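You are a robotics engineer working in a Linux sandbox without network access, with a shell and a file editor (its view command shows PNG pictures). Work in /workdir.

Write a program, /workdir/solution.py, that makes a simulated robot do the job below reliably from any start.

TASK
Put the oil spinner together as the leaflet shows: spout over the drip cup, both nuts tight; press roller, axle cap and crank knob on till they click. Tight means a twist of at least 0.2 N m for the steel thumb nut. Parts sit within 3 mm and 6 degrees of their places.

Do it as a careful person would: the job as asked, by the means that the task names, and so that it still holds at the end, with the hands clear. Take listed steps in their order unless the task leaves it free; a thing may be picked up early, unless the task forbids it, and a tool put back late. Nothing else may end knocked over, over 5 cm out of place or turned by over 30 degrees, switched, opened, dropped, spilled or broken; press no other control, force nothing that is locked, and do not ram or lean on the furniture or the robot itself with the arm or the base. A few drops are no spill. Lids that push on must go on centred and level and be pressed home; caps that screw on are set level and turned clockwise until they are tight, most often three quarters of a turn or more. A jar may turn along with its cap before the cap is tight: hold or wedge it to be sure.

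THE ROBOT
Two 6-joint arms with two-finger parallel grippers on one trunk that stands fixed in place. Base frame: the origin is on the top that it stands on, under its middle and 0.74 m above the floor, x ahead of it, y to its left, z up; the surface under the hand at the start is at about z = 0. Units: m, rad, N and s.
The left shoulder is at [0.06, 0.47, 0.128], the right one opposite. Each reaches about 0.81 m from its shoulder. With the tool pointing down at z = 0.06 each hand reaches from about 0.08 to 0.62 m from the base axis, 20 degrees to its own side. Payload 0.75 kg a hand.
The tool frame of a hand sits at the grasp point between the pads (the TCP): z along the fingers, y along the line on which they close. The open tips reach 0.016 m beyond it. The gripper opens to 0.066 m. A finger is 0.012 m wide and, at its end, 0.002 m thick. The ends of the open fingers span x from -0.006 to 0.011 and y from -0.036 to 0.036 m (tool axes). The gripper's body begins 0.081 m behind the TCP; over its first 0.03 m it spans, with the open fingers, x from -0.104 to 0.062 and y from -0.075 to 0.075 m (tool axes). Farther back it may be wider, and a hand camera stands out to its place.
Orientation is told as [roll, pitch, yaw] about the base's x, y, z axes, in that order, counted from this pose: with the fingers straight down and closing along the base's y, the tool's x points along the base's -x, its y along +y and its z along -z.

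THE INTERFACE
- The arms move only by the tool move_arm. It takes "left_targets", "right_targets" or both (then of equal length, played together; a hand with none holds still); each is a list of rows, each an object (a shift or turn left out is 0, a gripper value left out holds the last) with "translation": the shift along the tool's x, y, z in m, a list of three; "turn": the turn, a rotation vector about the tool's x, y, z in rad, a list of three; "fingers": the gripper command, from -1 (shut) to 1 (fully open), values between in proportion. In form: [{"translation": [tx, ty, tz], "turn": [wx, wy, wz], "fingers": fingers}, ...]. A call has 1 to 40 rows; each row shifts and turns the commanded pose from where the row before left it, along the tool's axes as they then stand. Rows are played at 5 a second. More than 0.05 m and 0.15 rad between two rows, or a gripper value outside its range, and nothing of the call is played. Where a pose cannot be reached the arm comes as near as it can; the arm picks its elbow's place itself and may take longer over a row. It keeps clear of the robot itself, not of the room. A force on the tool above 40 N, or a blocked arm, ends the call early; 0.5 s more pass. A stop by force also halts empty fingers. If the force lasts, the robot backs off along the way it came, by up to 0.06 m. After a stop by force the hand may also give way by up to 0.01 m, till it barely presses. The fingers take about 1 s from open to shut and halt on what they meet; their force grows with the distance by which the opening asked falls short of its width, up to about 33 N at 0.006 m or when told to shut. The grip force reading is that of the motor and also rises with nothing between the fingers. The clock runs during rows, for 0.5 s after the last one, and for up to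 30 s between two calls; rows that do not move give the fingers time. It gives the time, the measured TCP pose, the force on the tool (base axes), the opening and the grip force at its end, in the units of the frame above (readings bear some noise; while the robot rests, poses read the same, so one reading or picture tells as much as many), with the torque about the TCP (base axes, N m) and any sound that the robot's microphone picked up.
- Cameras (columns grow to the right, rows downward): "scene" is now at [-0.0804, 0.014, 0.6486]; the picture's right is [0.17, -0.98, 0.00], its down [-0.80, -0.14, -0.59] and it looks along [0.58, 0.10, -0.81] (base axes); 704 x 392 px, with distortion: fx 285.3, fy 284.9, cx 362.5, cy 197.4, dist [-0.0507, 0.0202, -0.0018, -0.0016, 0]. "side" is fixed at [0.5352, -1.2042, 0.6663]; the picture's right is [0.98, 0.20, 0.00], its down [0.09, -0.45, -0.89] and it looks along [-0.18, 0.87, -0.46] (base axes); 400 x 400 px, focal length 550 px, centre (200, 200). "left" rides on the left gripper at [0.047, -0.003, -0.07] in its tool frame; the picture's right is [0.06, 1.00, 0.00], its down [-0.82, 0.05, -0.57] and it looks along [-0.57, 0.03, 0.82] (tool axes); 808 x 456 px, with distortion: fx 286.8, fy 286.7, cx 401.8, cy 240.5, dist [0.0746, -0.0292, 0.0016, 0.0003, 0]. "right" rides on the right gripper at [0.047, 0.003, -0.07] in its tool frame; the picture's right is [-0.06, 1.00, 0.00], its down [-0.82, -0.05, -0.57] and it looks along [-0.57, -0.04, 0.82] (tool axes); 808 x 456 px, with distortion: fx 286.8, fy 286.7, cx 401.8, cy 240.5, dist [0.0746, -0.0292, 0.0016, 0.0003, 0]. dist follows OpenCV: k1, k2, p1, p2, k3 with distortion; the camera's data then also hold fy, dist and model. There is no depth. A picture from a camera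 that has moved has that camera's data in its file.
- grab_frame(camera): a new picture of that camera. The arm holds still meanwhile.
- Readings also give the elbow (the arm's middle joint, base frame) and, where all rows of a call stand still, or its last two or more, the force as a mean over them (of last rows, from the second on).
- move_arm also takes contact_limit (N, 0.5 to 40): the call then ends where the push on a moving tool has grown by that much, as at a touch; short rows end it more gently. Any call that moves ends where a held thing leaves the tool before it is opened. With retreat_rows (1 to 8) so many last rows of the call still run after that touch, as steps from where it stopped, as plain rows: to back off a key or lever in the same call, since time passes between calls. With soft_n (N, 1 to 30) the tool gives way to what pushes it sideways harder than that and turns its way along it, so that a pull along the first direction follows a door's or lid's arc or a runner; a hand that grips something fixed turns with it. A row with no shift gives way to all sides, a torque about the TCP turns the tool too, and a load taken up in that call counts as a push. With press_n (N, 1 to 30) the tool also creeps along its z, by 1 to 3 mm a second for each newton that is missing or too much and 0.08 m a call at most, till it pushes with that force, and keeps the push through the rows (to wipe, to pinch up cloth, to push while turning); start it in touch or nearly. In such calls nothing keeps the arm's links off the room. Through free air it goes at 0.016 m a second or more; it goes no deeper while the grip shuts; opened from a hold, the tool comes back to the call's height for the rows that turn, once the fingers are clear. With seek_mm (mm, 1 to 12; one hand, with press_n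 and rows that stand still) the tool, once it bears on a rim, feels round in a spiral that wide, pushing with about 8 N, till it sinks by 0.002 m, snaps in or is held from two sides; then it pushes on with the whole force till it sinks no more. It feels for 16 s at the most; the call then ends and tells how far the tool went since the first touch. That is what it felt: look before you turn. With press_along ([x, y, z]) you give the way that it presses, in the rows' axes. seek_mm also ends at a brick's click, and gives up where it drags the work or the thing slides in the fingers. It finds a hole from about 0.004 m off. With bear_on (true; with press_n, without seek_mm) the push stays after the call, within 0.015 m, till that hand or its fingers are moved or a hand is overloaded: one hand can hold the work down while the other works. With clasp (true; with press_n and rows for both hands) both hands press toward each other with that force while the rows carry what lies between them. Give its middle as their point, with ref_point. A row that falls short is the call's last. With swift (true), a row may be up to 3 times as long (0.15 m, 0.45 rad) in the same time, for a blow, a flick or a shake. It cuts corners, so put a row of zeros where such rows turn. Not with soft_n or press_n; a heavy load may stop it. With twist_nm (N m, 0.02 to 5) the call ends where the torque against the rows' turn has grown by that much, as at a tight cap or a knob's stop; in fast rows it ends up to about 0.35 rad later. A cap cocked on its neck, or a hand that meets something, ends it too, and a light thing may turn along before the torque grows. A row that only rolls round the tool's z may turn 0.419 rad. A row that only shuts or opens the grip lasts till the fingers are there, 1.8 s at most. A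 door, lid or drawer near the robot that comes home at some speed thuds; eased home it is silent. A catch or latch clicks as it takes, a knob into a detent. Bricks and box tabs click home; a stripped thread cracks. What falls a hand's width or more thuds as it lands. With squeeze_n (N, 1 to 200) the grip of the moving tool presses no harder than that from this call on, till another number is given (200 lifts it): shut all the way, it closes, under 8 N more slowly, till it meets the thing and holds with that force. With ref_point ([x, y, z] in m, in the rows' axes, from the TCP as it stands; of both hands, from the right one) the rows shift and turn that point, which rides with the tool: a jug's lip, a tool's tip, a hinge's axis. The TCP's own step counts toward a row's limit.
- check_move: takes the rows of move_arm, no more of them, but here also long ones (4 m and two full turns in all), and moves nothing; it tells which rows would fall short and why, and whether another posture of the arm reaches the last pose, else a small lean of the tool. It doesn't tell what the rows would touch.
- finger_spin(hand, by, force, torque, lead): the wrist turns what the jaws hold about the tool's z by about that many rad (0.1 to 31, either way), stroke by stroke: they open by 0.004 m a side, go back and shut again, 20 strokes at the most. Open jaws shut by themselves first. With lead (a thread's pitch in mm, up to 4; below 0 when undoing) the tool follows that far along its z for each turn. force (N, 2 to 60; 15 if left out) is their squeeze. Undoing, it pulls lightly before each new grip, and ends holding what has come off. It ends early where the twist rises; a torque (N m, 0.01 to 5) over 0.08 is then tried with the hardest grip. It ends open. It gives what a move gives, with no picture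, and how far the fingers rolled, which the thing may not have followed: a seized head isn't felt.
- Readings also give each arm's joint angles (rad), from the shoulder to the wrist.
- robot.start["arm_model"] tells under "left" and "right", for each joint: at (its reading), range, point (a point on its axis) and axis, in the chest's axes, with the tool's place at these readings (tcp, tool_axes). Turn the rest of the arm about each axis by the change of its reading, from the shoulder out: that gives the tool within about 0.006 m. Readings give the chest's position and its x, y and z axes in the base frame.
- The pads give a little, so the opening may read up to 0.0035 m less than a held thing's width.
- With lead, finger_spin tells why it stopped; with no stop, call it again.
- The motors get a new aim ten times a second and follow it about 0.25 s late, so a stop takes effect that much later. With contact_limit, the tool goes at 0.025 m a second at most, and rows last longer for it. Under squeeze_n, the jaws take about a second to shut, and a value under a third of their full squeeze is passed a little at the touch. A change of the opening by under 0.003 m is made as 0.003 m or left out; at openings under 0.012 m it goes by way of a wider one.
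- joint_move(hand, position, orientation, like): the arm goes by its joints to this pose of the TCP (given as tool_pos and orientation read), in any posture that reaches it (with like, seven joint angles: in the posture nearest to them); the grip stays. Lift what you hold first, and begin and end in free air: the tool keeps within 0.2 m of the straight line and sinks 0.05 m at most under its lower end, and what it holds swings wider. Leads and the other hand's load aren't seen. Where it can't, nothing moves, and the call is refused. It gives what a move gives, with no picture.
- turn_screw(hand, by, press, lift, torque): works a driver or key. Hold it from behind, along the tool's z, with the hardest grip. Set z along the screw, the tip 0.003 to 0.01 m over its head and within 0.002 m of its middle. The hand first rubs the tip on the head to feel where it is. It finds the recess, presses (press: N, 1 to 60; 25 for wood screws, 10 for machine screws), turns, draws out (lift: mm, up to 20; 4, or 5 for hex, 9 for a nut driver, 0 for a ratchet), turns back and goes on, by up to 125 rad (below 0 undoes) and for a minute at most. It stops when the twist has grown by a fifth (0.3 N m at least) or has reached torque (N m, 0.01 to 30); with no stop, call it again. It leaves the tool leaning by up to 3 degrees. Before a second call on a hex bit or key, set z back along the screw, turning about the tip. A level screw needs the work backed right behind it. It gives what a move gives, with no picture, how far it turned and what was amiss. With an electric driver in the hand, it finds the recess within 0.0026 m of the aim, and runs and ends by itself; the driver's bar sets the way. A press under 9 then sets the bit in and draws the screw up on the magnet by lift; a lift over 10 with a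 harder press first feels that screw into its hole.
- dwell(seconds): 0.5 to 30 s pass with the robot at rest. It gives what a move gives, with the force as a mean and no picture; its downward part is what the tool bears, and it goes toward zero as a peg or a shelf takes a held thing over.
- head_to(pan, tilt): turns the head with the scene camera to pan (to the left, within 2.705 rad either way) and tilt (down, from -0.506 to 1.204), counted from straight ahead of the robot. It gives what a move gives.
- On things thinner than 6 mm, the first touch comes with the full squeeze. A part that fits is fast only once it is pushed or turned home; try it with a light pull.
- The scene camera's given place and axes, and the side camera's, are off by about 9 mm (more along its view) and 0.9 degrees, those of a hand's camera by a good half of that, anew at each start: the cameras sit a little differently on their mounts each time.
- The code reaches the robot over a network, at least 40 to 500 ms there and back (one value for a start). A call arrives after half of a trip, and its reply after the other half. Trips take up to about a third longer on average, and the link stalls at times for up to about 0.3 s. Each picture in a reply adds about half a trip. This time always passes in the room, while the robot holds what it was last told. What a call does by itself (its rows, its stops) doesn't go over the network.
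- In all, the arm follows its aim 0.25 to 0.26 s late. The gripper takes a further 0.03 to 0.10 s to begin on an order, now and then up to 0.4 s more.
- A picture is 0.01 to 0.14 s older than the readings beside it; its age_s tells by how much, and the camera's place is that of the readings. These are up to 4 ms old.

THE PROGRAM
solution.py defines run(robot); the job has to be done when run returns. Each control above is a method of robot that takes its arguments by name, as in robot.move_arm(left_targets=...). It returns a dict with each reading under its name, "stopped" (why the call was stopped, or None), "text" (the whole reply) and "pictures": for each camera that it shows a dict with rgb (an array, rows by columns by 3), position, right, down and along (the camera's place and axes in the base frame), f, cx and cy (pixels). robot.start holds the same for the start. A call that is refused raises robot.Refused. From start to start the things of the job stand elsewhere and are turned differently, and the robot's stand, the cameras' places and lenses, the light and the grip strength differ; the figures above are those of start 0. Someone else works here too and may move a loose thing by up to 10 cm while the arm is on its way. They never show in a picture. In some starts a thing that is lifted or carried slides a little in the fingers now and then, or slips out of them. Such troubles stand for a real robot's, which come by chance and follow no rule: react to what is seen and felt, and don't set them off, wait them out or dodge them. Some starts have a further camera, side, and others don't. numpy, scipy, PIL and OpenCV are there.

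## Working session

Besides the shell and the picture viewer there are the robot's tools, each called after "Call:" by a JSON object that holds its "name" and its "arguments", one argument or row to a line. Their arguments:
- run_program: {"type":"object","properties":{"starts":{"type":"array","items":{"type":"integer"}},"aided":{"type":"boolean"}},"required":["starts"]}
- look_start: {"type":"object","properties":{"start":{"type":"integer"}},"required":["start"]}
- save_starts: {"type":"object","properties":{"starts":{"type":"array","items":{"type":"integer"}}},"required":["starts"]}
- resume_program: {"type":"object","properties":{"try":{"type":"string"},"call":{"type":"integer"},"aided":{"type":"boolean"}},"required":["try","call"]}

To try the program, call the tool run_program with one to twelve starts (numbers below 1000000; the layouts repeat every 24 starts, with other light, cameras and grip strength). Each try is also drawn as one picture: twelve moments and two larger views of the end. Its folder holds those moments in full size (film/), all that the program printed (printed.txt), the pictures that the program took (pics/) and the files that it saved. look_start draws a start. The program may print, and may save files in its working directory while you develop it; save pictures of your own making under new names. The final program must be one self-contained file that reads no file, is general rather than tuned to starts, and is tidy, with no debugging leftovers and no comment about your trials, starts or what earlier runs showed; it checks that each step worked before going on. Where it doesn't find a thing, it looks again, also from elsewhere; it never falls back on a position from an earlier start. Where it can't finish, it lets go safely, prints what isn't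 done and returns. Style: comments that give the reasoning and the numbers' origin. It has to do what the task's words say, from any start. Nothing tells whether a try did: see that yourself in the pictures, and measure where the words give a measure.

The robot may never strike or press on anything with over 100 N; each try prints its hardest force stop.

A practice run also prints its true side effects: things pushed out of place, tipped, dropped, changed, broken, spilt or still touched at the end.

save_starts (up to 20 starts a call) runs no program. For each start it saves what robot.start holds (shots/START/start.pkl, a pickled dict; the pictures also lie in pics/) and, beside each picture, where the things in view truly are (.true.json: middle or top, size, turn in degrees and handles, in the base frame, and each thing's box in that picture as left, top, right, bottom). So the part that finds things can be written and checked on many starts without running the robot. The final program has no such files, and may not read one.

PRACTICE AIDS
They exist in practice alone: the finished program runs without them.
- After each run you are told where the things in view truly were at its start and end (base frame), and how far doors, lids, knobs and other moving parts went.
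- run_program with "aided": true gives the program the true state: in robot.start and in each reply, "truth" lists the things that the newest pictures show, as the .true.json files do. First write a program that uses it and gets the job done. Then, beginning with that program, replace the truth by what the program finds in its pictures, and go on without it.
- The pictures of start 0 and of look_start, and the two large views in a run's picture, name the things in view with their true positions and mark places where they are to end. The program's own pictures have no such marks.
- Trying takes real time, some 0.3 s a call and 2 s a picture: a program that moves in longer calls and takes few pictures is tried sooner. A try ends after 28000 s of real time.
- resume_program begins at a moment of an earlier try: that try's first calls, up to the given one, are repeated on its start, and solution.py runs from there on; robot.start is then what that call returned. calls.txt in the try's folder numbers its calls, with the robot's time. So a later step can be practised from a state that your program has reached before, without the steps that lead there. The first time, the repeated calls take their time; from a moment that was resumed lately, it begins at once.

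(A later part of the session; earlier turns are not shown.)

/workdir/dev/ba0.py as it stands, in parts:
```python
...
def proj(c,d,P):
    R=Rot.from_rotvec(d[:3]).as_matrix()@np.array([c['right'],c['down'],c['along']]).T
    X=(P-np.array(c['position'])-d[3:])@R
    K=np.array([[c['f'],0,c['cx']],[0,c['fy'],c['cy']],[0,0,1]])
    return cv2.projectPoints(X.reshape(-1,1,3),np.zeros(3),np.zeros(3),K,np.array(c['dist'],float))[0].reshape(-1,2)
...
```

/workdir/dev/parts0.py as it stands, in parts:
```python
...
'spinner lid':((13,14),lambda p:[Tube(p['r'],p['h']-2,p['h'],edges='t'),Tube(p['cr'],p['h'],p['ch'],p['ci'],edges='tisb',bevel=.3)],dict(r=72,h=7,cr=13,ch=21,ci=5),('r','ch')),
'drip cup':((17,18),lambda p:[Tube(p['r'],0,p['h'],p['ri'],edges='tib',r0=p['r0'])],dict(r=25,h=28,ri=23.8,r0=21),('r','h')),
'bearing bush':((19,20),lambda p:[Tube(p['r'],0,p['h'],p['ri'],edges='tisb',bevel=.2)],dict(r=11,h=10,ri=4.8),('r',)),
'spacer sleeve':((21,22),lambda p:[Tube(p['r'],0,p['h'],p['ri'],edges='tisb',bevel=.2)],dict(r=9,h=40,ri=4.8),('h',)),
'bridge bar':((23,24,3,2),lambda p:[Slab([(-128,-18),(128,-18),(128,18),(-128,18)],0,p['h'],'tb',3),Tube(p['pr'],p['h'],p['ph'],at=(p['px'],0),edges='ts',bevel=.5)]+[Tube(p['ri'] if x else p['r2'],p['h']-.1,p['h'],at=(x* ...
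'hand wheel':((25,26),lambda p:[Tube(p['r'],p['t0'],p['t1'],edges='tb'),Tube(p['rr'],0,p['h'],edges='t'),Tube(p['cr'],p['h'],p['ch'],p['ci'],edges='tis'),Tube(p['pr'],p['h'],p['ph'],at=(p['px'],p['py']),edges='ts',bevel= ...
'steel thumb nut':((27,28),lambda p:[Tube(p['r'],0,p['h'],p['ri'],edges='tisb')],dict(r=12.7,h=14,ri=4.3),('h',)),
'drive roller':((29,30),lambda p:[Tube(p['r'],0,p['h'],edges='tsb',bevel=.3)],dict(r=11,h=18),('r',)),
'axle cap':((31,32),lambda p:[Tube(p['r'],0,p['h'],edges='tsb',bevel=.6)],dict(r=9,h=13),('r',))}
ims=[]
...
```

View /tmp/b.png

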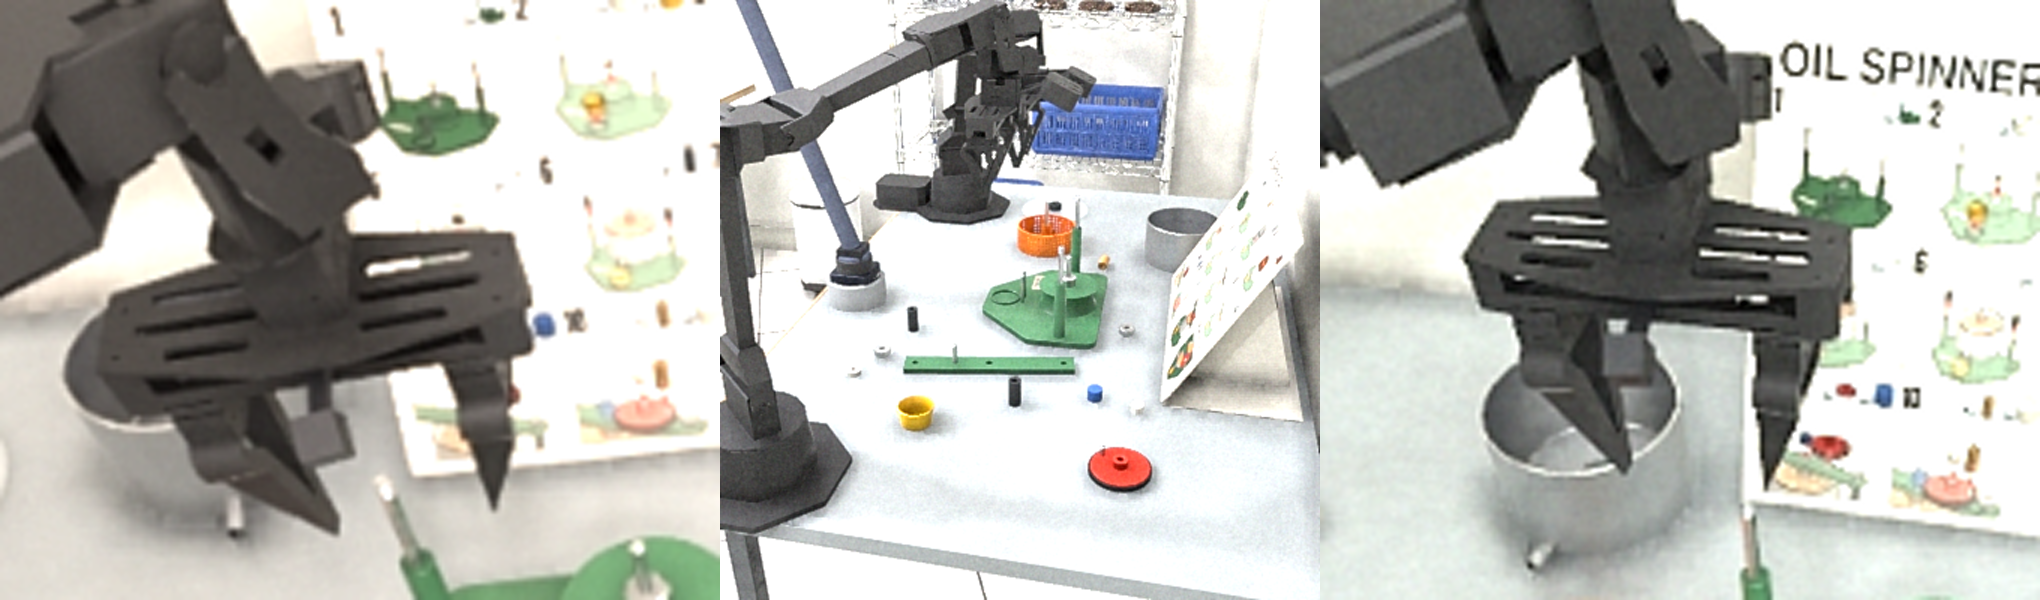

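```bash
mkdir -p /workdir/src && cd /workdir/src && cat > a_head.py <<'E'
"""Puts the oil spinner together.

The leaflet's order: bush and cup, drum, basket, lid, two sleeves, bar, two nuts, wheel and roller, cap and knob.

The holes leave about half a millimetre of play, while the arms' readings are off by millimetres and degrees.
So each arm first measures its own errors by looking at the spinner's base from several sides. After that every
part is measured by the hand's camera on the table, in the fingers and in its place, by fitting its outline
to the picture. A part that one grip cannot take all the way is set down and taken again, by either hand.

Frames are 4 x 4 matrices, in metres; shapes are given in millimetres.
"""
from dataclasses import dataclass, field
from functools import cached_property

import cv2
import numpy as np
from scipy.optimize import least_squares
from scipy.spatial import ConvexHull, cKDTree
from scipy.spatial.transform import Rotation

MM = 1e-3
DEG = np.pi / 180
EYE = np.eye(4)
X, Y, Z = 0, 1, 2


class Mishap(Exception):
    """A step went wrong in a way that looking again and starting it anew may mend."""


# ---------------------------------------------------------------- frames

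def frame(turn=np.eye(3), place=(0, 0, 0)):
    result = np.eye(4)
    result[:3, :3], result[:3, 3] = turn, place
    return result


def shift(x=0.0, y=0.0, z=0.0):
    """A shift, or an array of them."""
    place = np.stack(np.broadcast_arrays(x, y, z), -1)
    result = np.tile(EYE, place.shape[:-1] + (1, 1))
    result[..., :3, 3] = place
    return result


def spin(axis, angle):
    """A turn about a coordinate axis, or an array of them."""
    result = np.tile(EYE, np.shape(angle) + (1, 1))
    i, j = (axis + 1) % 3, (axis + 2) % 3
    result[..., i, i] = result[..., j, j] = np.cos(angle)
    result[..., j, i], result[..., i, j] = np.sin(angle), -np.sin(angle)
    return result


def nudge(step):
    """The frame of a rotation vector followed by a shift (six numbers)."""
    return frame(Rotation.from_rotvec(step[:3]).as_matrix(), step[3:])


def step_of(pose):
    """The inverse of nudge, also for an array of frames."""
    return np.concatenate([Rotation.from_matrix(pose[..., :3, :3]).as_rotvec(), pose[..., :3, 3]], -1)


def inv(pose):
    result = np.zeros_like(pose)
    result[..., :3, :3] = np.swapaxes(pose[..., :3, :3], -1, -2)
    result[..., :3, 3:] = -result[..., :3, :3] @ pose[..., :3, 3:]
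    result[..., 3, 3] = 1
    return result


def apply(pose, points):
    """Points (n x 3, or a single one) carried by a frame or by each of an array of frames."""
    points = np.asarray(points, float)
    moved = np.atleast_2d(points) @ np.swapaxes(pose[..., :3, :3], -1, -2) + pose[..., None, :3, 3]
    return moved[..., 0, :] if points.ndim == 1 else moved


def about(point, motion):
    """The motion, given in the room's axes, with its turn centred on the point."""
    return shift(*point) @ motion @ shift(*-np.asarray(point))


def length(vectors):
    return np.linalg.norm(vectors, axis=-1)


def unit(vectors):
    return vectors / (length(vectors)[..., None] + 1e-12)


def span(low, high, step):
    """Evenly spaced values with both ends, at most one step apart."""
    return np.linspace(low, high, max(int(np.ceil((high - low) / step - 1e-9)), 1) + 1)


def grid(*axes):
    return [values.ravel() for values in np.meshgrid(*axes, indexing="ij")]


def yaw_of(pose):
    return np.arctan2(pose[1, 0], pose[0, 0])


def lean_of(pose):
    return np.arccos(np.clip(pose[2, 2], -1, 1))


E
cat > b_shapes.py <<'E'
# ---------------------------------------------------------------- shapes

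def ring(radius, height, count):
    """Points of a level circle and its tangents."""
    angle = np.arange(count) * 2 * np.pi / count
    cos, sin, flat = np.cos(angle), np.sin(angle), np.zeros(count)
    return np.c_[radius * cos, radius * sin, flat + height], np.c_[-sin, cos, flat]


def line(start, end, density):
    """Points of a straight edge and its tangents."""
    count = int(np.clip(length(end - start) * density, 3, 60))
    return np.linspace(start, end, count), np.tile(unit(end - start), (count, 1))


class Tube:
    """An upright cylinder, perhaps bored or tapered.

    edges names those that show well in pictures: t and b for the outer rims at top and bottom, i and j for
    the bore's, s for the two sides. A rounded rim shows further in, by the bevel.
    """

    def __init__(self, radius, bottom, top, edges="tsb", bore=0.0, foot=None, bevel=0.0, at=(0, 0, 0), turn=EYE):
        self.radius, self.bottom, self.top = radius * MM, bottom * MM, top * MM
        self.bore, self.bevel, self.foot = bore * MM, bevel * MM, (foot or radius) * MM
        self.edges, self.pose = edges, shift(*np.array(at) * MM) @ turn

    def outline(self, eye, density):
        rims = {"t": (self.radius - self.bevel, self.top - self.bevel), "i": (self.bore, self.top),
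                "b": (self.foot - self.bevel, self.bottom + self.bevel), "j": (self.bore, self.bottom)}
        found = [ring(radius, height, int(np.clip(2 * np.pi * radius * density, 12, 120)))
                 for key, (radius, height) in rims.items() if key in self.edges]
        level = self.foot + (self.radius - self.foot) * (eye[Z] - self.bottom) / (self.top - self.bottom)
        if "s" in self.edges and abs(level) < length(eye[:2]):
            for side in (-1, 1):
                angle = np.arctan2(eye[Y], eye[X]) + side * np.arccos(level / length(eye[:2]))
                out = np.array([np.cos(angle), np.sin(angle), 0])
                low, high = self.foot * out + [0, 0, self.bottom], self.radius * out + [0, 0, self.top]
                found.append(line(0.92 * low + 0.08 * high, 0.08 * low + 0.92 * high, density))
        return found

    def hides(self, eye, points):
        slack = 0.25 * MM + 1.2 * self.bevel    # keeps a shape from hiding its own edges
        ray = points - eye
        rise = np.where(abs(ray[:, Z]) < 1e-9, 1e-9, ray[:, Z])
        ends = np.sort([(self.bottom + slack - eye[Z]) / rise, (self.top - slack - eye[Z]) / rise], axis=0)
        first, last = np.maximum(ends[0], 0), np.minimum(ends[1], 1)
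        nearest = np.clip(-(ray[:, :2] @ eye[:2]) / (length(ray[:, :2]) ** 2 + 1e-12), first, last)
        at_first, at_last, closest = (length(eye[:2] + t[:, None] * ray[:, :2]) for t in (first, last, nearest))
        in_bore = np.maximum(at_first, at_last) < self.bore + slack if self.bore else False
        return (first < last) & (closest < min(self.radius, self.foot) - slack) & np.logical_not(in_bore)

    def surface(self, step):
        rings = [(np.interp(z, (self.bottom, self.top), (self.foot, self.radius)), z)
                 for z in span(self.bottom, self.top, step)]
        rings += [(radius, self.top) for radius in span(self.bore, self.radius, step)[:-1]]
        return np.vstack([ring(radius, z, max(int(2 * np.pi * radius / step), 6))[0] for radius, z in rings])


class Slab:
    """A plate with a convex plan, corners anticlockwise. Its edges are used short of the rounded corners."""

    def __init__(self, corners, bottom, top, edges="t", corner=2.0, pose=EYE):
        self.corners, self.bottom, self.top = np.array(corners) * MM, bottom * MM, top * MM
        self.edges, self.corner, self.pose = edges, corner * MM, pose
        self.ahead = unit(np.roll(self.corners, -1, 0) - self.corners)
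        out = np.c_[self.ahead[:, Y], -self.ahead[:, X], np.zeros(len(corners))]
        self.normals = np.vstack([out, (0, 0, 1), (0, 0, -1)])
        self.offsets = np.r_[(out[:, :2] * self.corners).sum(1), self.top, -self.bottom]

    def outline(self, eye, density):
        starts = self.corners + self.corner * self.ahead
        ends = np.roll(self.corners, -1, 0) - self.corner * self.ahead
        return [line(np.r_[start, z], np.r_[end, z], density) for start, end in zip(starts, ends)
                for key, z in (("t", self.top), ("b", self.bottom)) if key in self.edges]

    def hides(self, eye, points):
        rate = (points - eye) @ self.normals.T + 1e-12
        crossing = (self.offsets - 0.3 * MM - self.normals @ eye) / rate
        return np.where(rate < 0, crossing, 0).max(1).clip(0) < np.where(rate > 0, crossing, 1).min(1).clip(None, 1)

    def surface(self, step):
        plan = np.column_stack(grid(*map(span, self.corners.min(0), self.corners.max(0), (step, step))))
        plan = plan[(plan @ self.normals[:-2, :2].T <= self.offsets[:-2] + 1e-6).all(1)]
        return np.vstack([np.c_[plan, np.full(len(plan), z)] for z in (self.bottom, self.top)])


class Wire:
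    """A straight edge that hides nothing."""

    pose = EYE

    def __init__(self, start, end):
        self.start, self.end = np.array(start) * MM, np.array(end) * MM

    def outline(self, eye, density):
        return [line(self.start, self.end, density)]

    def hides(self, eye, points):
        return np.zeros(len(points), bool)


class Body:
    """A rigid set of shapes."""

    def __init__(self, *shapes):
        self.shapes = [(shape, shape.pose) for shape in shapes]

    def joined(self, others):
        """This body with others, each given with its frame."""
        result = Body()
        result.shapes = self.shapes + [(shape, pose @ own) for body, pose in others for shape, own in body.shapes]
        return result

    def outline(self, eye, density):
        """The points of the edges that the eye sees, and their tangents."""
        found = [(apply(pose, points), tangents @ pose[:3, :3].T) for shape, pose in self.shapes
                 for points, tangents in shape.outline(apply(inv(pose), eye), density)]
        points, tangents = (np.vstack(column) for column in zip(*found))
        seen = ~self.hides(eye, points)
        return points[seen], tangents[seen]

    def hides(self, eye, points):
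        hidden = np.zeros(len(points), bool)
        for shape, pose in self.shapes:
            back = inv(pose)
            hidden |= shape.hides(apply(back, eye), apply(back, points))
        return hidden

    def surface(self, step):
        return np.vstack([apply(pose, shape.surface(step)) for shape, pose in self.shapes])

    @cached_property
    def cloud(self):
        """Points on the surface, closer together than a finger is wide."""
        return self.surface(7 * MM)


def box(x0, x1, y0, y1):
    return [(x0, y0), (x1, y0), (x1, y1), (x0, y1)]


# ---------------------------------------------------------------- the parts

# All sizes were measured by fitting these shapes to close pictures of the parts. A part's frame lies under its
# axis as it stands. The base's frame lies under the centre pin, x towards the wheel's side, the cup towards -y.
POST, AXLE, CRANK, CUP_RING = 112.0, 51.4, 29.1, -108.4

BASE = Body(
    Slab([(-40, -141.8), (40, -141.8), (129.6, -50), (129.6, 59.7), (-129.6, 59.7), (-129.6, -50)], 0, 12.6, corner=12),
    Slab(box(-100.4, -43.7, -70.4, -45.7), 14, 14.1),                                   # label
    Tube(24.2, 14, 15.9, "t", at=(0, CUP_RING, 0)),
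    Tube(42, 14, 47, ""), Tube(50, 47, 49.5, "t"),                                      # pedestal
    Tube(12.5, 49.5, 63.4, "t"), Tube(4, 63.4, 101, "s"),                               # collar and centre pin
    *[shape for side in (-1, 1) for shape in (
        Tube(8.5, 14, 107.2, "ts", at=(side * POST, 0, 0)),                             # post
        Tube(3.9, 107.2, 168, "s", at=(side * POST, 0, 0)),                             # its stud
        Tube(3.1, 29, 65, "s", at=(side * 10.2, -76.8, 0)))])                           # fork for the spout

# The leaflet leans back from its foot edge (its frame, x away from the robot); its stand ends 193 mm behind.
LEAFLET = Body(Slab(box(0, 308, -210, 210), -1, 0, pose=spin(Y, -59 * DEG)))
LEAFLET_DEPTH = 193 * MM

UPRIGHT, LYING, UPTURNED = 0.0, 90 * DEG, 180 * DEG


@dataclass(eq=False)
class Part:
    name: str
    body: Body
    colour: str
    width: float                # mm between the pads
    floor: float                # mm above the part's foot that the fingertips go down to
    grips: tuple = ((0, 0),)    # mm, the places in its plan where the pads may close
    is_round: bool = True       # whether its turn about its own axis is of no account
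    rests: tuple = (UPRIGHT,)   # the leans at which it can lie on the table
    squeeze: float = 200.0      # N; 200 is the gripper's full force

    @cached_property
    def height(self):
        return self.body.cloud[:, Z].max()

    @cached_property
    def radius(self):
        return length(self.body.cloud[:, :2]).max()

    def resting(self, lean):
        """The part's frame as it rests with that lean, its middle over the origin."""
        pose = spin(Y, lean) @ shift(z=-self.height / 2)
        return shift(z=-apply(pose, self.body.cloud)[:, Z].min()) @ pose


TUMBLES = (UPRIGHT, LYING, UPTURNED)
SPOUT = Tube(6, 72, 96, "ts", at=(0, 0, 8), turn=spin(X, 90 * DEG))
CRANK_PIN = Tube(3, 11.2, 25, "ts", bevel=0.5, at=(CRANK, 0, 0))

BUSH = Part("bearing bush", Body(Tube(11, 0, 10, "tsbij", 4.45, bevel=0.2)), "white", 22, 2)
CUP = Part("drip cup", Body(Tube(25, 0, 28, "tib", 23.8, foot=20.85)), "yellow", 49, 14, squeeze=8)
DRUM = Part("drum", Body(Tube(70, 0, 80, "tis", 67.9), Tube(16.5, 2, 13.1, "ti", 13.3), SPOUT), "steel", 2, 58,
            grips=tuple(map(tuple, ring(69, 0, 24)[0][:, :2])), is_round=False)
BASKET = Part("basket", Body(Tube(58, 0, 44.6, "tisb", 54.8), Tube(9, 2, 44.6, "ts"),
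                             Tube(4, 44.6, 96, "ts", bevel=0.5)), "orange", 8, 72)
LID = Part("lid", Body(Tube(14.8, 9.5, 21, "tisb", 4.95, bevel=0.3)), "black", 29.6, 11.5)
SLEEVE = Part("spacer sleeve", Body(Tube(9, 0, 40, "tsbij", 4.45, bevel=0.2)), "black", 18, 22)
BAR = Part("bridge bar", Body(Slab(box(-128, 128, -18, 18), 0, 10, "tb", 3),
                              Tube(4, 10, 41, "ts", bevel=0.5, at=(AXLE, 0, 0)),
                              *[Tube(radius, 9.9, 10, "t", at=(x, 0, 0))
                                for x, radius in ((-POST, 4.5), (0, 5.2), (POST, 4.5))]),
           "green", 36, 1.5, is_round=False)
NUT = Part("thumb nut", Body(Tube(12.6, 4, 14, "tsbi", 4.3), Tube(8, 0, 4, "", 4.3)), "nut", 25.2, 4.5)
WHEEL = Part("hand wheel", Body(Tube(40, 2.6, 9.4, "tb"), Tube(37.2, 0, 11.2, "t"), Tube(9.9, 11.2, 22, "tis", 4.43),
                                CRANK_PIN), "red", 19.8, 13, is_round=False)
ROLLER = Part("drive roller", Body(Tube(11, 0, 18, bevel=0.3)), "blue", 22, 5)
CAP = Part("axle cap", Body(Tube(9, 0, 13, bevel=0.6)), "white", 18, 3)
KNOB = Part("crank knob", Body(Tube(9, 0, 36, bevel=0.6)), "tan", 18, 16, rests=(UPRIGHT, LYING))


E
cat > c_vision.py <<'E'
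# ---------------------------------------------------------------- pictures

# The outline of a finger as the hand's camera sees it (tool frame, mm, y outwards from the pad), fitted to
# pictures at several openings: its far edge, its tip and its near edge.
FINGER_EDGES = np.array([[(-3.6, 0.5, 9.3), (-21.2, 5.4, -38.8)],
                         [(9.3, 0.0, 14.8), (3.3, 0.0, 14.75)],
                         [(15.3, 17.7, -21.3), (7.6, 0.5, 17.4)]])

# Brightness and two colour differences.
OPPONENTS = np.float32([[1 / 3, 1, 0.5], [1 / 3, -1, 0.5], [1 / 3, 0, -1]])


def finger_edges(opening, side):
    return (FINGER_EDGES + [0, opening / MM / 2, 0]) * [1, side, 1]


class View:
    """One picture. pose is the camera's frame in the room; a hand's camera also has a mount and fingers in view."""

    def __init__(self, picture, opening=None):
        self.rgb = cv2.GaussianBlur(picture["rgb"].astype(np.float32), (0, 0), 0.7)
        self.tones = np.sqrt(self.rgb + 10) @ OPPONENTS    # the root evens out the grain of dark and light places
        self.size = np.array(self.rgb.shape[1::-1])
        self.focal = np.array([picture["f"], picture.get("fy", picture["f"])])
        self.centre = np.array([picture["cx"], picture["cy"]])
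        self.distortion = picture.get("dist", np.zeros(5))
        axes = Rotation.from_matrix(np.column_stack([picture["right"], picture["down"], picture["along"]]))
        self.read = self.pose = frame(axes.as_matrix(), picture["position"])
        self.opening, self.mount = opening, None

    def project(self, points):
        """Pixels of points in the camera's frame."""
        depth = np.maximum(points[..., Z], MM)
        x, y = np.clip(points[..., X] / depth, -2.2, 2.2), np.clip(points[..., Y] / depth, -1.4, 1.4)
        k1, k2, p1, p2, k3 = self.distortion
        r2 = np.minimum(x * x + y * y, 3.2)    # beyond the picture's corners the polynomial would fold back
        gain = 1 + r2 * (k1 + r2 * (k2 + r2 * k3))
        return self.centre + self.focal * np.stack([x * gain + 2 * p1 * x * y + p2 * (r2 + 2 * x * x),
                                                    y * gain + p1 * (r2 + 2 * y * y) + 2 * p2 * x * y], -1)

    def shows(self, points):
        """Which points (camera's frame) lie within the picture and not behind the fingers."""
        pixels = self.project(points)
        seen = (points[..., Z] > 0.02) & (pixels > 5).all(-1) & (pixels < self.size - 6).all(-1)
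        if self.mount is not None:
            rays = unit(points @ self.mount[:3, :3].T)
            for side in (-1, 1):
                edges = finger_edges(self.opening, side) * MM - self.mount[:3, 3]
                normals = unit(np.cross(edges[:, 0], edges[:, 1]))
                normals *= np.sign(normals @ edges[[2, 0, 0], [0, 1, 1]].T).diagonal()[:, None]
                seen &= (rays @ normals.T < -0.012).any(-1)    # 0.012 rad is some three pixels
            # The fingers' roots come into view from the sides as they shut.
            wide = (self.opening / 2 + 7 * MM) / (19 * MM)
            seen &= (rays[..., X] > -0.42 * rays[..., Z]) | (abs(rays[..., Y]) < wide * rays[..., Z])
        return seen

    def sample(self, image, pixels):
        flat = pixels.reshape(-1, 2).astype(np.float32)
        padded = np.resize(flat, (len(flat) // 1024 + 1, 1024, 2))    # remap takes 32767 rows or columns at most
        values = cv2.remap(image, padded, None, cv2.INTER_LINEAR, borderMode=cv2.BORDER_REPLICATE)
        return values.reshape((-1,) + image.shape[2:])[:len(flat)].reshape(pixels.shape[:-1] + image.shape[2:])

    def outline(self, body, pose, others=None):
        """The body's edges that show: points (room), their pixels and the edges' normals in the picture."""
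        eye = self.pose[:3, 3]
        density = 0.4 * self.focal[0] / max(length(eye - pose[:3, 3]), 0.08)    # a point every 2.5 pixels
        points, tangents = body.outline(apply(inv(pose), eye), density)
        points, tangents = apply(pose, points), tangents @ pose[:3, :3].T
        back = inv(self.pose)
        seen = self.shows(apply(back, points))
        if others is not None:
            seen[seen] = ~others.hides(eye, points[seen])
        pixels = self.project(apply(back, points[seen]))
        along = unit(self.project(apply(back, points[seen] + 1e-4 * tangents[seen])) - pixels)
        return points[seen], pixels, np.c_[along[:, Y], -along[:, X]]

    def edges_near(self, pixels, normals, reach):
        """How far along each normal the likeliest edge lies (pixels), and how strong it is (0 to 1)."""
        steps = np.arange(-reach - 1, reach + 1.01, 0.5)
        across = pixels[:, None] + steps[:, None] * normals[:, None]
        along = np.c_[-normals[:, Y], normals[:, X]][:, None]
        profile = sum(self.sample(self.tones, across + k * along) for k in (-1, 0, 1)) / 3
        slope = length(profile[:, 4:] - profile[:, :-4])
        before, here, after, steps = slope[:, :-2], slope[:, 1:-1], slope[:, 2:], steps[3:-3]
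        peak = (here > before) & (here >= after) & (here > 0.25)    # the grain stays under 0.25
        merit = peak * np.sqrt(np.minimum(here, 2.5)) * np.exp(-0.5 * (steps / (0.6 * reach)) ** 2)
        best = np.arange(len(pixels)), merit.argmax(1)
        summit = 0.25 * (before - after)[best] / np.minimum((before + after - 2 * here)[best], -1e-6)
        return np.where(peak[best], steps[best[1]] + summit, 0), peak[best] * np.minimum(here[best] / 1.5, 1)

    def best_motion(self, body, pose, motions, others=None, image=None, blur=1.0):
        """The pose after that one of the motions (room) which brings the body's outline onto the most contrast."""
        points, _, normals = self.outline(body, pose, others)
        if len(points) < 6:
            return pose
        keep = slice(None, None, len(points) // 200 + 1)
        points, offset = points[keep], 1.5 * blur * normals[keep]
        image = cv2.GaussianBlur(self.tones if image is None else image, (0, 0), blur)
        merit = []
        for some in np.array_split(motions, len(motions) // 1000 + 1):
            pixels = self.project(apply(inv(self.pose) @ some, points))
            change = self.sample(image, pixels + offset) - self.sample(image, pixels - offset)
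            merit.append(np.minimum(length(change.reshape(change.shape[:2] + (-1,))), 1.5).mean(1))
        return motions[np.concatenate(merit).argmax()] @ pose


@dataclass
class Fit:
    pose: np.ndarray
    support: float        # the share of the outline that lies on an edge of the picture
    count: int            # the points of the outline that show
    weight: np.ndarray    # 6 x 6, how firmly the picture holds the pose (inverse covariance)


def fit(views, body, pose, spread, others=None, reach=6, expected=None, pivot=None):
    """Moves the body until its outline lies on the edges in the pictures.

    spread (three turns in degrees, three shifts in mm, in the pivot's frame) tells how far it may be from the
    expected pose; reach is how many pixels its outline may be off at first.
    """
    expected = pose if expected is None else expected
    pivot = shift(*expected[:3, 3]) if pivot is None else pivot
    prior = np.diag(1 / (np.array(spread) * np.repeat([DEG, MM], 3)) ** 2)
    for reach in [r for r in (12, 9, 6, 4) if r <= reach] + [3, 2, 2]:
        rates, gaps, strengths = [], [], []
        for view in views:
            points, pixels, normals = view.outline(body, pose, others)
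            gap, strength = view.edges_near(pixels, normals, reach)
            seen = inv(view.pose)
            pull = np.column_stack([((view.project(apply(seen, points + 1e-5 * axis)) - pixels) * normals).sum(1)
                                    for axis in pivot[:3, :3].T]) / 1e-5
            rates.append(np.c_[np.cross(apply(inv(pivot), points), pull), pull])
            gaps.append(gap)
            strengths.append(strength)
        rate, gap, strength = np.vstack(rates), np.concatenate(gaps), np.concatenate(strengths)
        if len(gap) < 6:
            return Fit(expected, 0.0, 0, np.zeros((6, 6)))
        strayed, step = step_of(inv(pivot) @ pose @ inv(expected) @ pivot), np.zeros(6)
        for _ in range(5):
            # Points on another edge count for little; neighbours err alike, so each is trusted to a pixel only.
            trust = strength / (1 + ((gap - rate @ step) / (0.17 * reach)) ** 2)
            weight = rate.T @ (trust[:, None] * rate)
            step = np.linalg.solve(weight + prior, rate.T @ (trust * gap) - prior @ strayed)
        pose = pivot @ nudge(step) @ inv(pivot) @ pose
    return Fit(pose, np.mean((abs(gap - rate @ step) < 0.7) & (strength > 0)), len(gap), weight)


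E
cat > e_arm.py <<'E'
# ---------------------------------------------------------------- the arms

# Link lengths from robot.start["arm_model"]. The joint angles used here are zero with the arm stretched out
# level; the limits are the model's, a little narrowed.
UPPER_ARM, FOREARM, HAND = 0.3059, 0.3, 0.1998
FLANGE = spin(Y, 90 * DEG)
LOWEST = np.array([-2.9, -3.1, 0.0, -2.0, 0.25, -2.9])
HIGHEST = np.array([2.9, -0.25, 2.8, 2.0, 2.1, 2.9])
STRETCH = 0.595                 # shoulder to wrist; at the full 0.606 the elbow would have no control left
DOWNWARD = spin(Y, 180 * DEG)   # the tool at orientation zero
FULL_OPENING = 66 * MM

# How far a joint's aim has to lead it to overcome friction, as measured on slow moves either way (degrees).
# The shoulder's rise takes more the farther out the arm is: 1.35 degrees at 0.26 m, 2.2 at 0.49 m.
LEAD_FORWARD = np.array([0.1, 0.1, 0.05, 0.2, 0.25, 0.1]) * DEG
LEAD_BACK = np.array([-0.1, -0.4, -0.7, -0.12, -0.25, -0.1]) * DEG
LEAD_PER_METRE = -3.7 * DEG


def links(angles):
    """The frames of elbow, wrist and tool, from the shoulder."""
    q = np.moveaxis(angles, -1, 0)
    elbow = spin(Z, q[0]) @ spin(Y, q[1]) @ shift(UPPER_ARM)
    wrist = elbow @ spin(Y, q[2]) @ shift(FOREARM)
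    return elbow, wrist, wrist @ spin(X, q[3]) @ spin(Y, q[4]) @ spin(X, q[5]) @ shift(HAND) @ FLANGE


def angles_for(tool):
    """Joint angles, elbow up, for tool frames given from the shoulder, and the stretch that they take."""
    wrist = tool[..., :3, 3] - HAND * tool[..., :3, Z]
    stretch = length(wrist)
    far = np.clip(stretch, 0.02, UPPER_ARM + FOREARM - 1e-6)
    swing = np.arctan2(wrist[..., Y], wrist[..., X])
    lift = -np.arcsin(wrist[..., Z] / stretch) - np.arccos((UPPER_ARM**2 + far**2 - FOREARM**2) / (2 * UPPER_ARM * far))
    bend = np.arccos((far**2 - UPPER_ARM**2 - FOREARM**2) / (2 * UPPER_ARM * FOREARM))
    rest = spin(Y, -lift - bend) @ spin(Z, -swing) @ tool @ FLANGE.T
    return np.stack([swing, lift, bend, np.arctan2(rest[..., 1, 0], -rest[..., 2, 0]),
                     np.arccos(np.clip(rest[..., 0, 0], -1, 1)), np.arctan2(rest[..., 0, 1], rest[..., 0, 2])], -1), stretch


def eased(count):
    """Shares of a way for so many rows, starting and ending gently."""
    speed = np.minimum(np.minimum(np.arange(count), np.arange(count)[::-1]) + 0.5, 2.0)
    return np.cumsum(speed) / speed.sum()


def rows_for(way, turn, pace):
    """How many eased rows a move of that length and turn takes at this share of the greatest speed."""
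    return int(np.ceil(max(way / 0.04, turn / 0.12) / pace + 1.5))


class Link:
    """The line to the robot, with its latest readings."""

    def __init__(self, robot):
        self.robot, self.reply = robot, robot.start

    def call(self, control, **arguments):
        self.reply = getattr(self.robot, control)(**arguments)
        return self.reply

    def picture(self, camera):
        return self.robot.grab_frame(camera=camera)["pictures"][camera]


class Arm:
    """One arm. angles are the joints as read; pose is where the tool truly is, given the measured errors."""

    def __init__(self, link, side):
        self.link, self.side = link, side
        start = link.robot.start
        self.shoulder = shift(*np.add(start["chest position"], start["arm_model"][side]["point"][1]))
        self.read_mount = inv(self.read_pose) @ View(start["pictures"][side]).read
        self.set_errors(np.zeros(18))
        self.aim = self.read_pose       # the commanded pose, from which the rows count
        self.bias = np.zeros(6)         # what the friction model leaves unexplained, such as a load's sag
        self.fingers = 1.0
        self.held = None

    def set_errors(self, errors):
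        """The errors of the shoulder's frame, of the six joints' zeros and of the camera's mount."""
        self.errors, self.zeros = errors, errors[6:12]
        self.root, self.mount = self.shoulder @ nudge(errors[:6]), self.read_mount @ nudge(errors[12:])

    def reading(self, name):
        return self.link.reply[f"{self.side}_{name}"]

    @property
    def read_pose(self):
        return frame(Rotation.from_euler("xyz", self.reading("orientation")).as_matrix(),
                     self.reading("tool_pos")) @ DOWNWARD

    @property
    def angles(self):
        return angles_for(inv(self.shoulder) @ self.read_pose)[0]

    @property
    def pose(self):
        return self.pose_at(self.angles)

    @property
    def opening(self):
        return self.reading("grip_width")

    def pose_at(self, angles):
        return self.root @ links(angles + self.zeros)[2]

    def solve(self, poses):
        """The joint angles for true poses, and the spare reach (m), which is negative where there are none."""
        angles, stretch = angles_for(inv(self.root) @ poses)
        angles = angles - self.zeros
        return angles, np.where(((angles > LOWEST) & (angles < HIGHEST)).all(-1), STRETCH - stretch, -1.0)

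    def look(self):
        view = View(self.link.picture(self.side), self.opening)
        view.angles = angles_for(inv(self.shoulder) @ view.read @ inv(self.read_mount))[0]
        self.place_view(view)
        return view

    def place_view(self, view):
        view.mount, view.tool = self.mount, self.pose_at(view.angles)
        view.pose = view.tool @ self.mount

    def take_aim(self):
        """Makes the commanded pose a known one; only in free air."""
        self.aim = self.read_pose
        self.link.call("joint_move", hand=self.side, position=list(self.reading("tool_pos")),
                       orientation=list(self.reading("orientation")))

    def send(self, aims, opening=None, rest=1, **options):
        """Plays rows through the commanded poses, then holds still for some rows."""
        rows = []
        for aim in aims:
            step = step_of(inv(self.aim) @ aim)
            count = int(max(length(step[:3]) / 0.145, length(step[3:]) / 0.048)) + 1    # a row's limits
            for k in range(count):
                row = step_of(inv(nudge(step * k / count)) @ nudge(step * (k + 1) / count))
                rows.append({"translation": row[3:].tolist(), "turn": row[:3].tolist()})
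            self.aim = aim
        rows += [{"translation": [0.0, 0.0, 0.0]} for _ in range(rest)]
        if opening is not None:
            self.fingers = rows[0]["fingers"] = float(np.clip(2 * opening / FULL_OPENING - 1, -1, 1))
        for first in range(0, len(rows), 40):
            reply = self.link.call("move_arm", **{f"{self.side}_targets": rows[first:first + 40]}, **options)
            if reply["stopped"]:
                self.aim = self.read_pose
                break
        return reply

    def lead(self, angles, way):
        """The aim's lead over joints that move forward (way 1) or back (-1), or that are to stay put (0)."""
        back = np.tile(LEAD_BACK, angles.shape[:-1] + (1,))
        back[..., 1] += LEAD_PER_METRE * length(links(angles)[1][..., :2, 3])
        return (LEAD_FORWARD + back + way * (LEAD_FORWARD - back)) / 2 + self.bias

    def drive(self, path, free=True, **options):
        """Moves the joints through the rows of the path. Only moves in free air teach about friction."""
        path = np.atleast_2d(path)
        steps = np.diff(np.vstack([self.angles, path]), axis=0)
        way = np.sign(steps) * (abs(steps) > 1e-5)
        for k in range(1, len(way)):
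            way[k] = np.where(way[k] == 0, way[k - 1], way[k])
        reply = self.send(self.shoulder @ links(path + self.lead(path, way))[2], **options)
        if reply["stopped"]:
            if free:
                raise Mishap(reply["stopped"])
        elif free:
            self.bias += 0.7 * abs(way[-1]) * np.clip(path[-1] - self.angles, -DEG, DEG)
        return reply

    def swept(self, stations, pace=1.0):
        """The rows of a path that runs straight, in joint angles, from station to station."""
        rows = []
        for start, end in zip(stations, stations[1:]):
            poses = self.pose_at(np.linspace(start, end, 9))
            steps = step_of(inv(poses[:-1]) @ poses[1:])
            count = rows_for(length(steps[:, 3:]).sum(), length(steps[:, :3]).sum(), pace)
            rows.append(start + eased(count)[:, None] * (end - start))
        return np.vstack(rows)

    def straight(self, goal, pace=0.5, start=None):
        """The rows of a path on which the tool runs straight to the goal."""
        start = self.pose if start is None else start
        step = step_of(inv(start) @ goal)
        shares = eased(rows_for(length(step[3:]), length(step[:3]), pace))
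        return self.solve(np.array([start @ nudge(share * step) for share in shares]))[0]

    def glide(self, goal, pace=0.5, **options):
        return self.drive(self.straight(goal, pace), **options)

    def rates(self, point):
        """How the tool turns and how a point of it (room) moves with each joint: 6 x 6."""
        moved = self.pose_at(self.angles + 1e-5 * np.eye(6)) @ inv(self.pose)
        return step_of(shift(*-point) @ moved @ shift(*point)).T / 1e-5

    def settle(self, goal, point, tolerance=0.5 * MM, turn=2 * DEG):
        """Brings a point of the tool (its frame) to its place in the goal pose; gives the sideways miss.

        Turning the shoulder or the elbow back means crossing up to 20 mm of slack, so the last millimetres are
        made with the swing and the wrist, at the price of a fraction of a degree in lean.
        """
        allowed = np.array([0.8 * DEG, 0.8 * DEG, turn, tolerance, tolerance, 2 * MM])
        for attempt in range(7):
            here = apply(self.pose, point)
            miss = step_of(shift(*-here) @ goal @ inv(self.pose) @ shift(*here))
            if attempt == 6 or (length(miss[3:5]) < tolerance and (abs(miss) < allowed).all()):
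                return length(miss[3:5])
            rates = self.rates(here) / allowed[:, None]
            for joints in ([0, 4], [0, 4, 5], [0, 3, 4, 5], [0, 1, 3, 4, 5], [0, 1, 2, 3, 4, 5]):
                step = np.zeros(6)
                step[joints] = np.linalg.lstsq(rates[:, joints], miss / allowed, rcond=None)[0]
                if abs(rates @ step - miss / allowed).max() < 0.85:
                    break
            self.drive(self.angles + np.where(abs(step) > 0.02 * DEG, step, 0))

    def grip(self, opening, **options):
        return self.send([], opening, **options)


E
```

```text
(no output)
```

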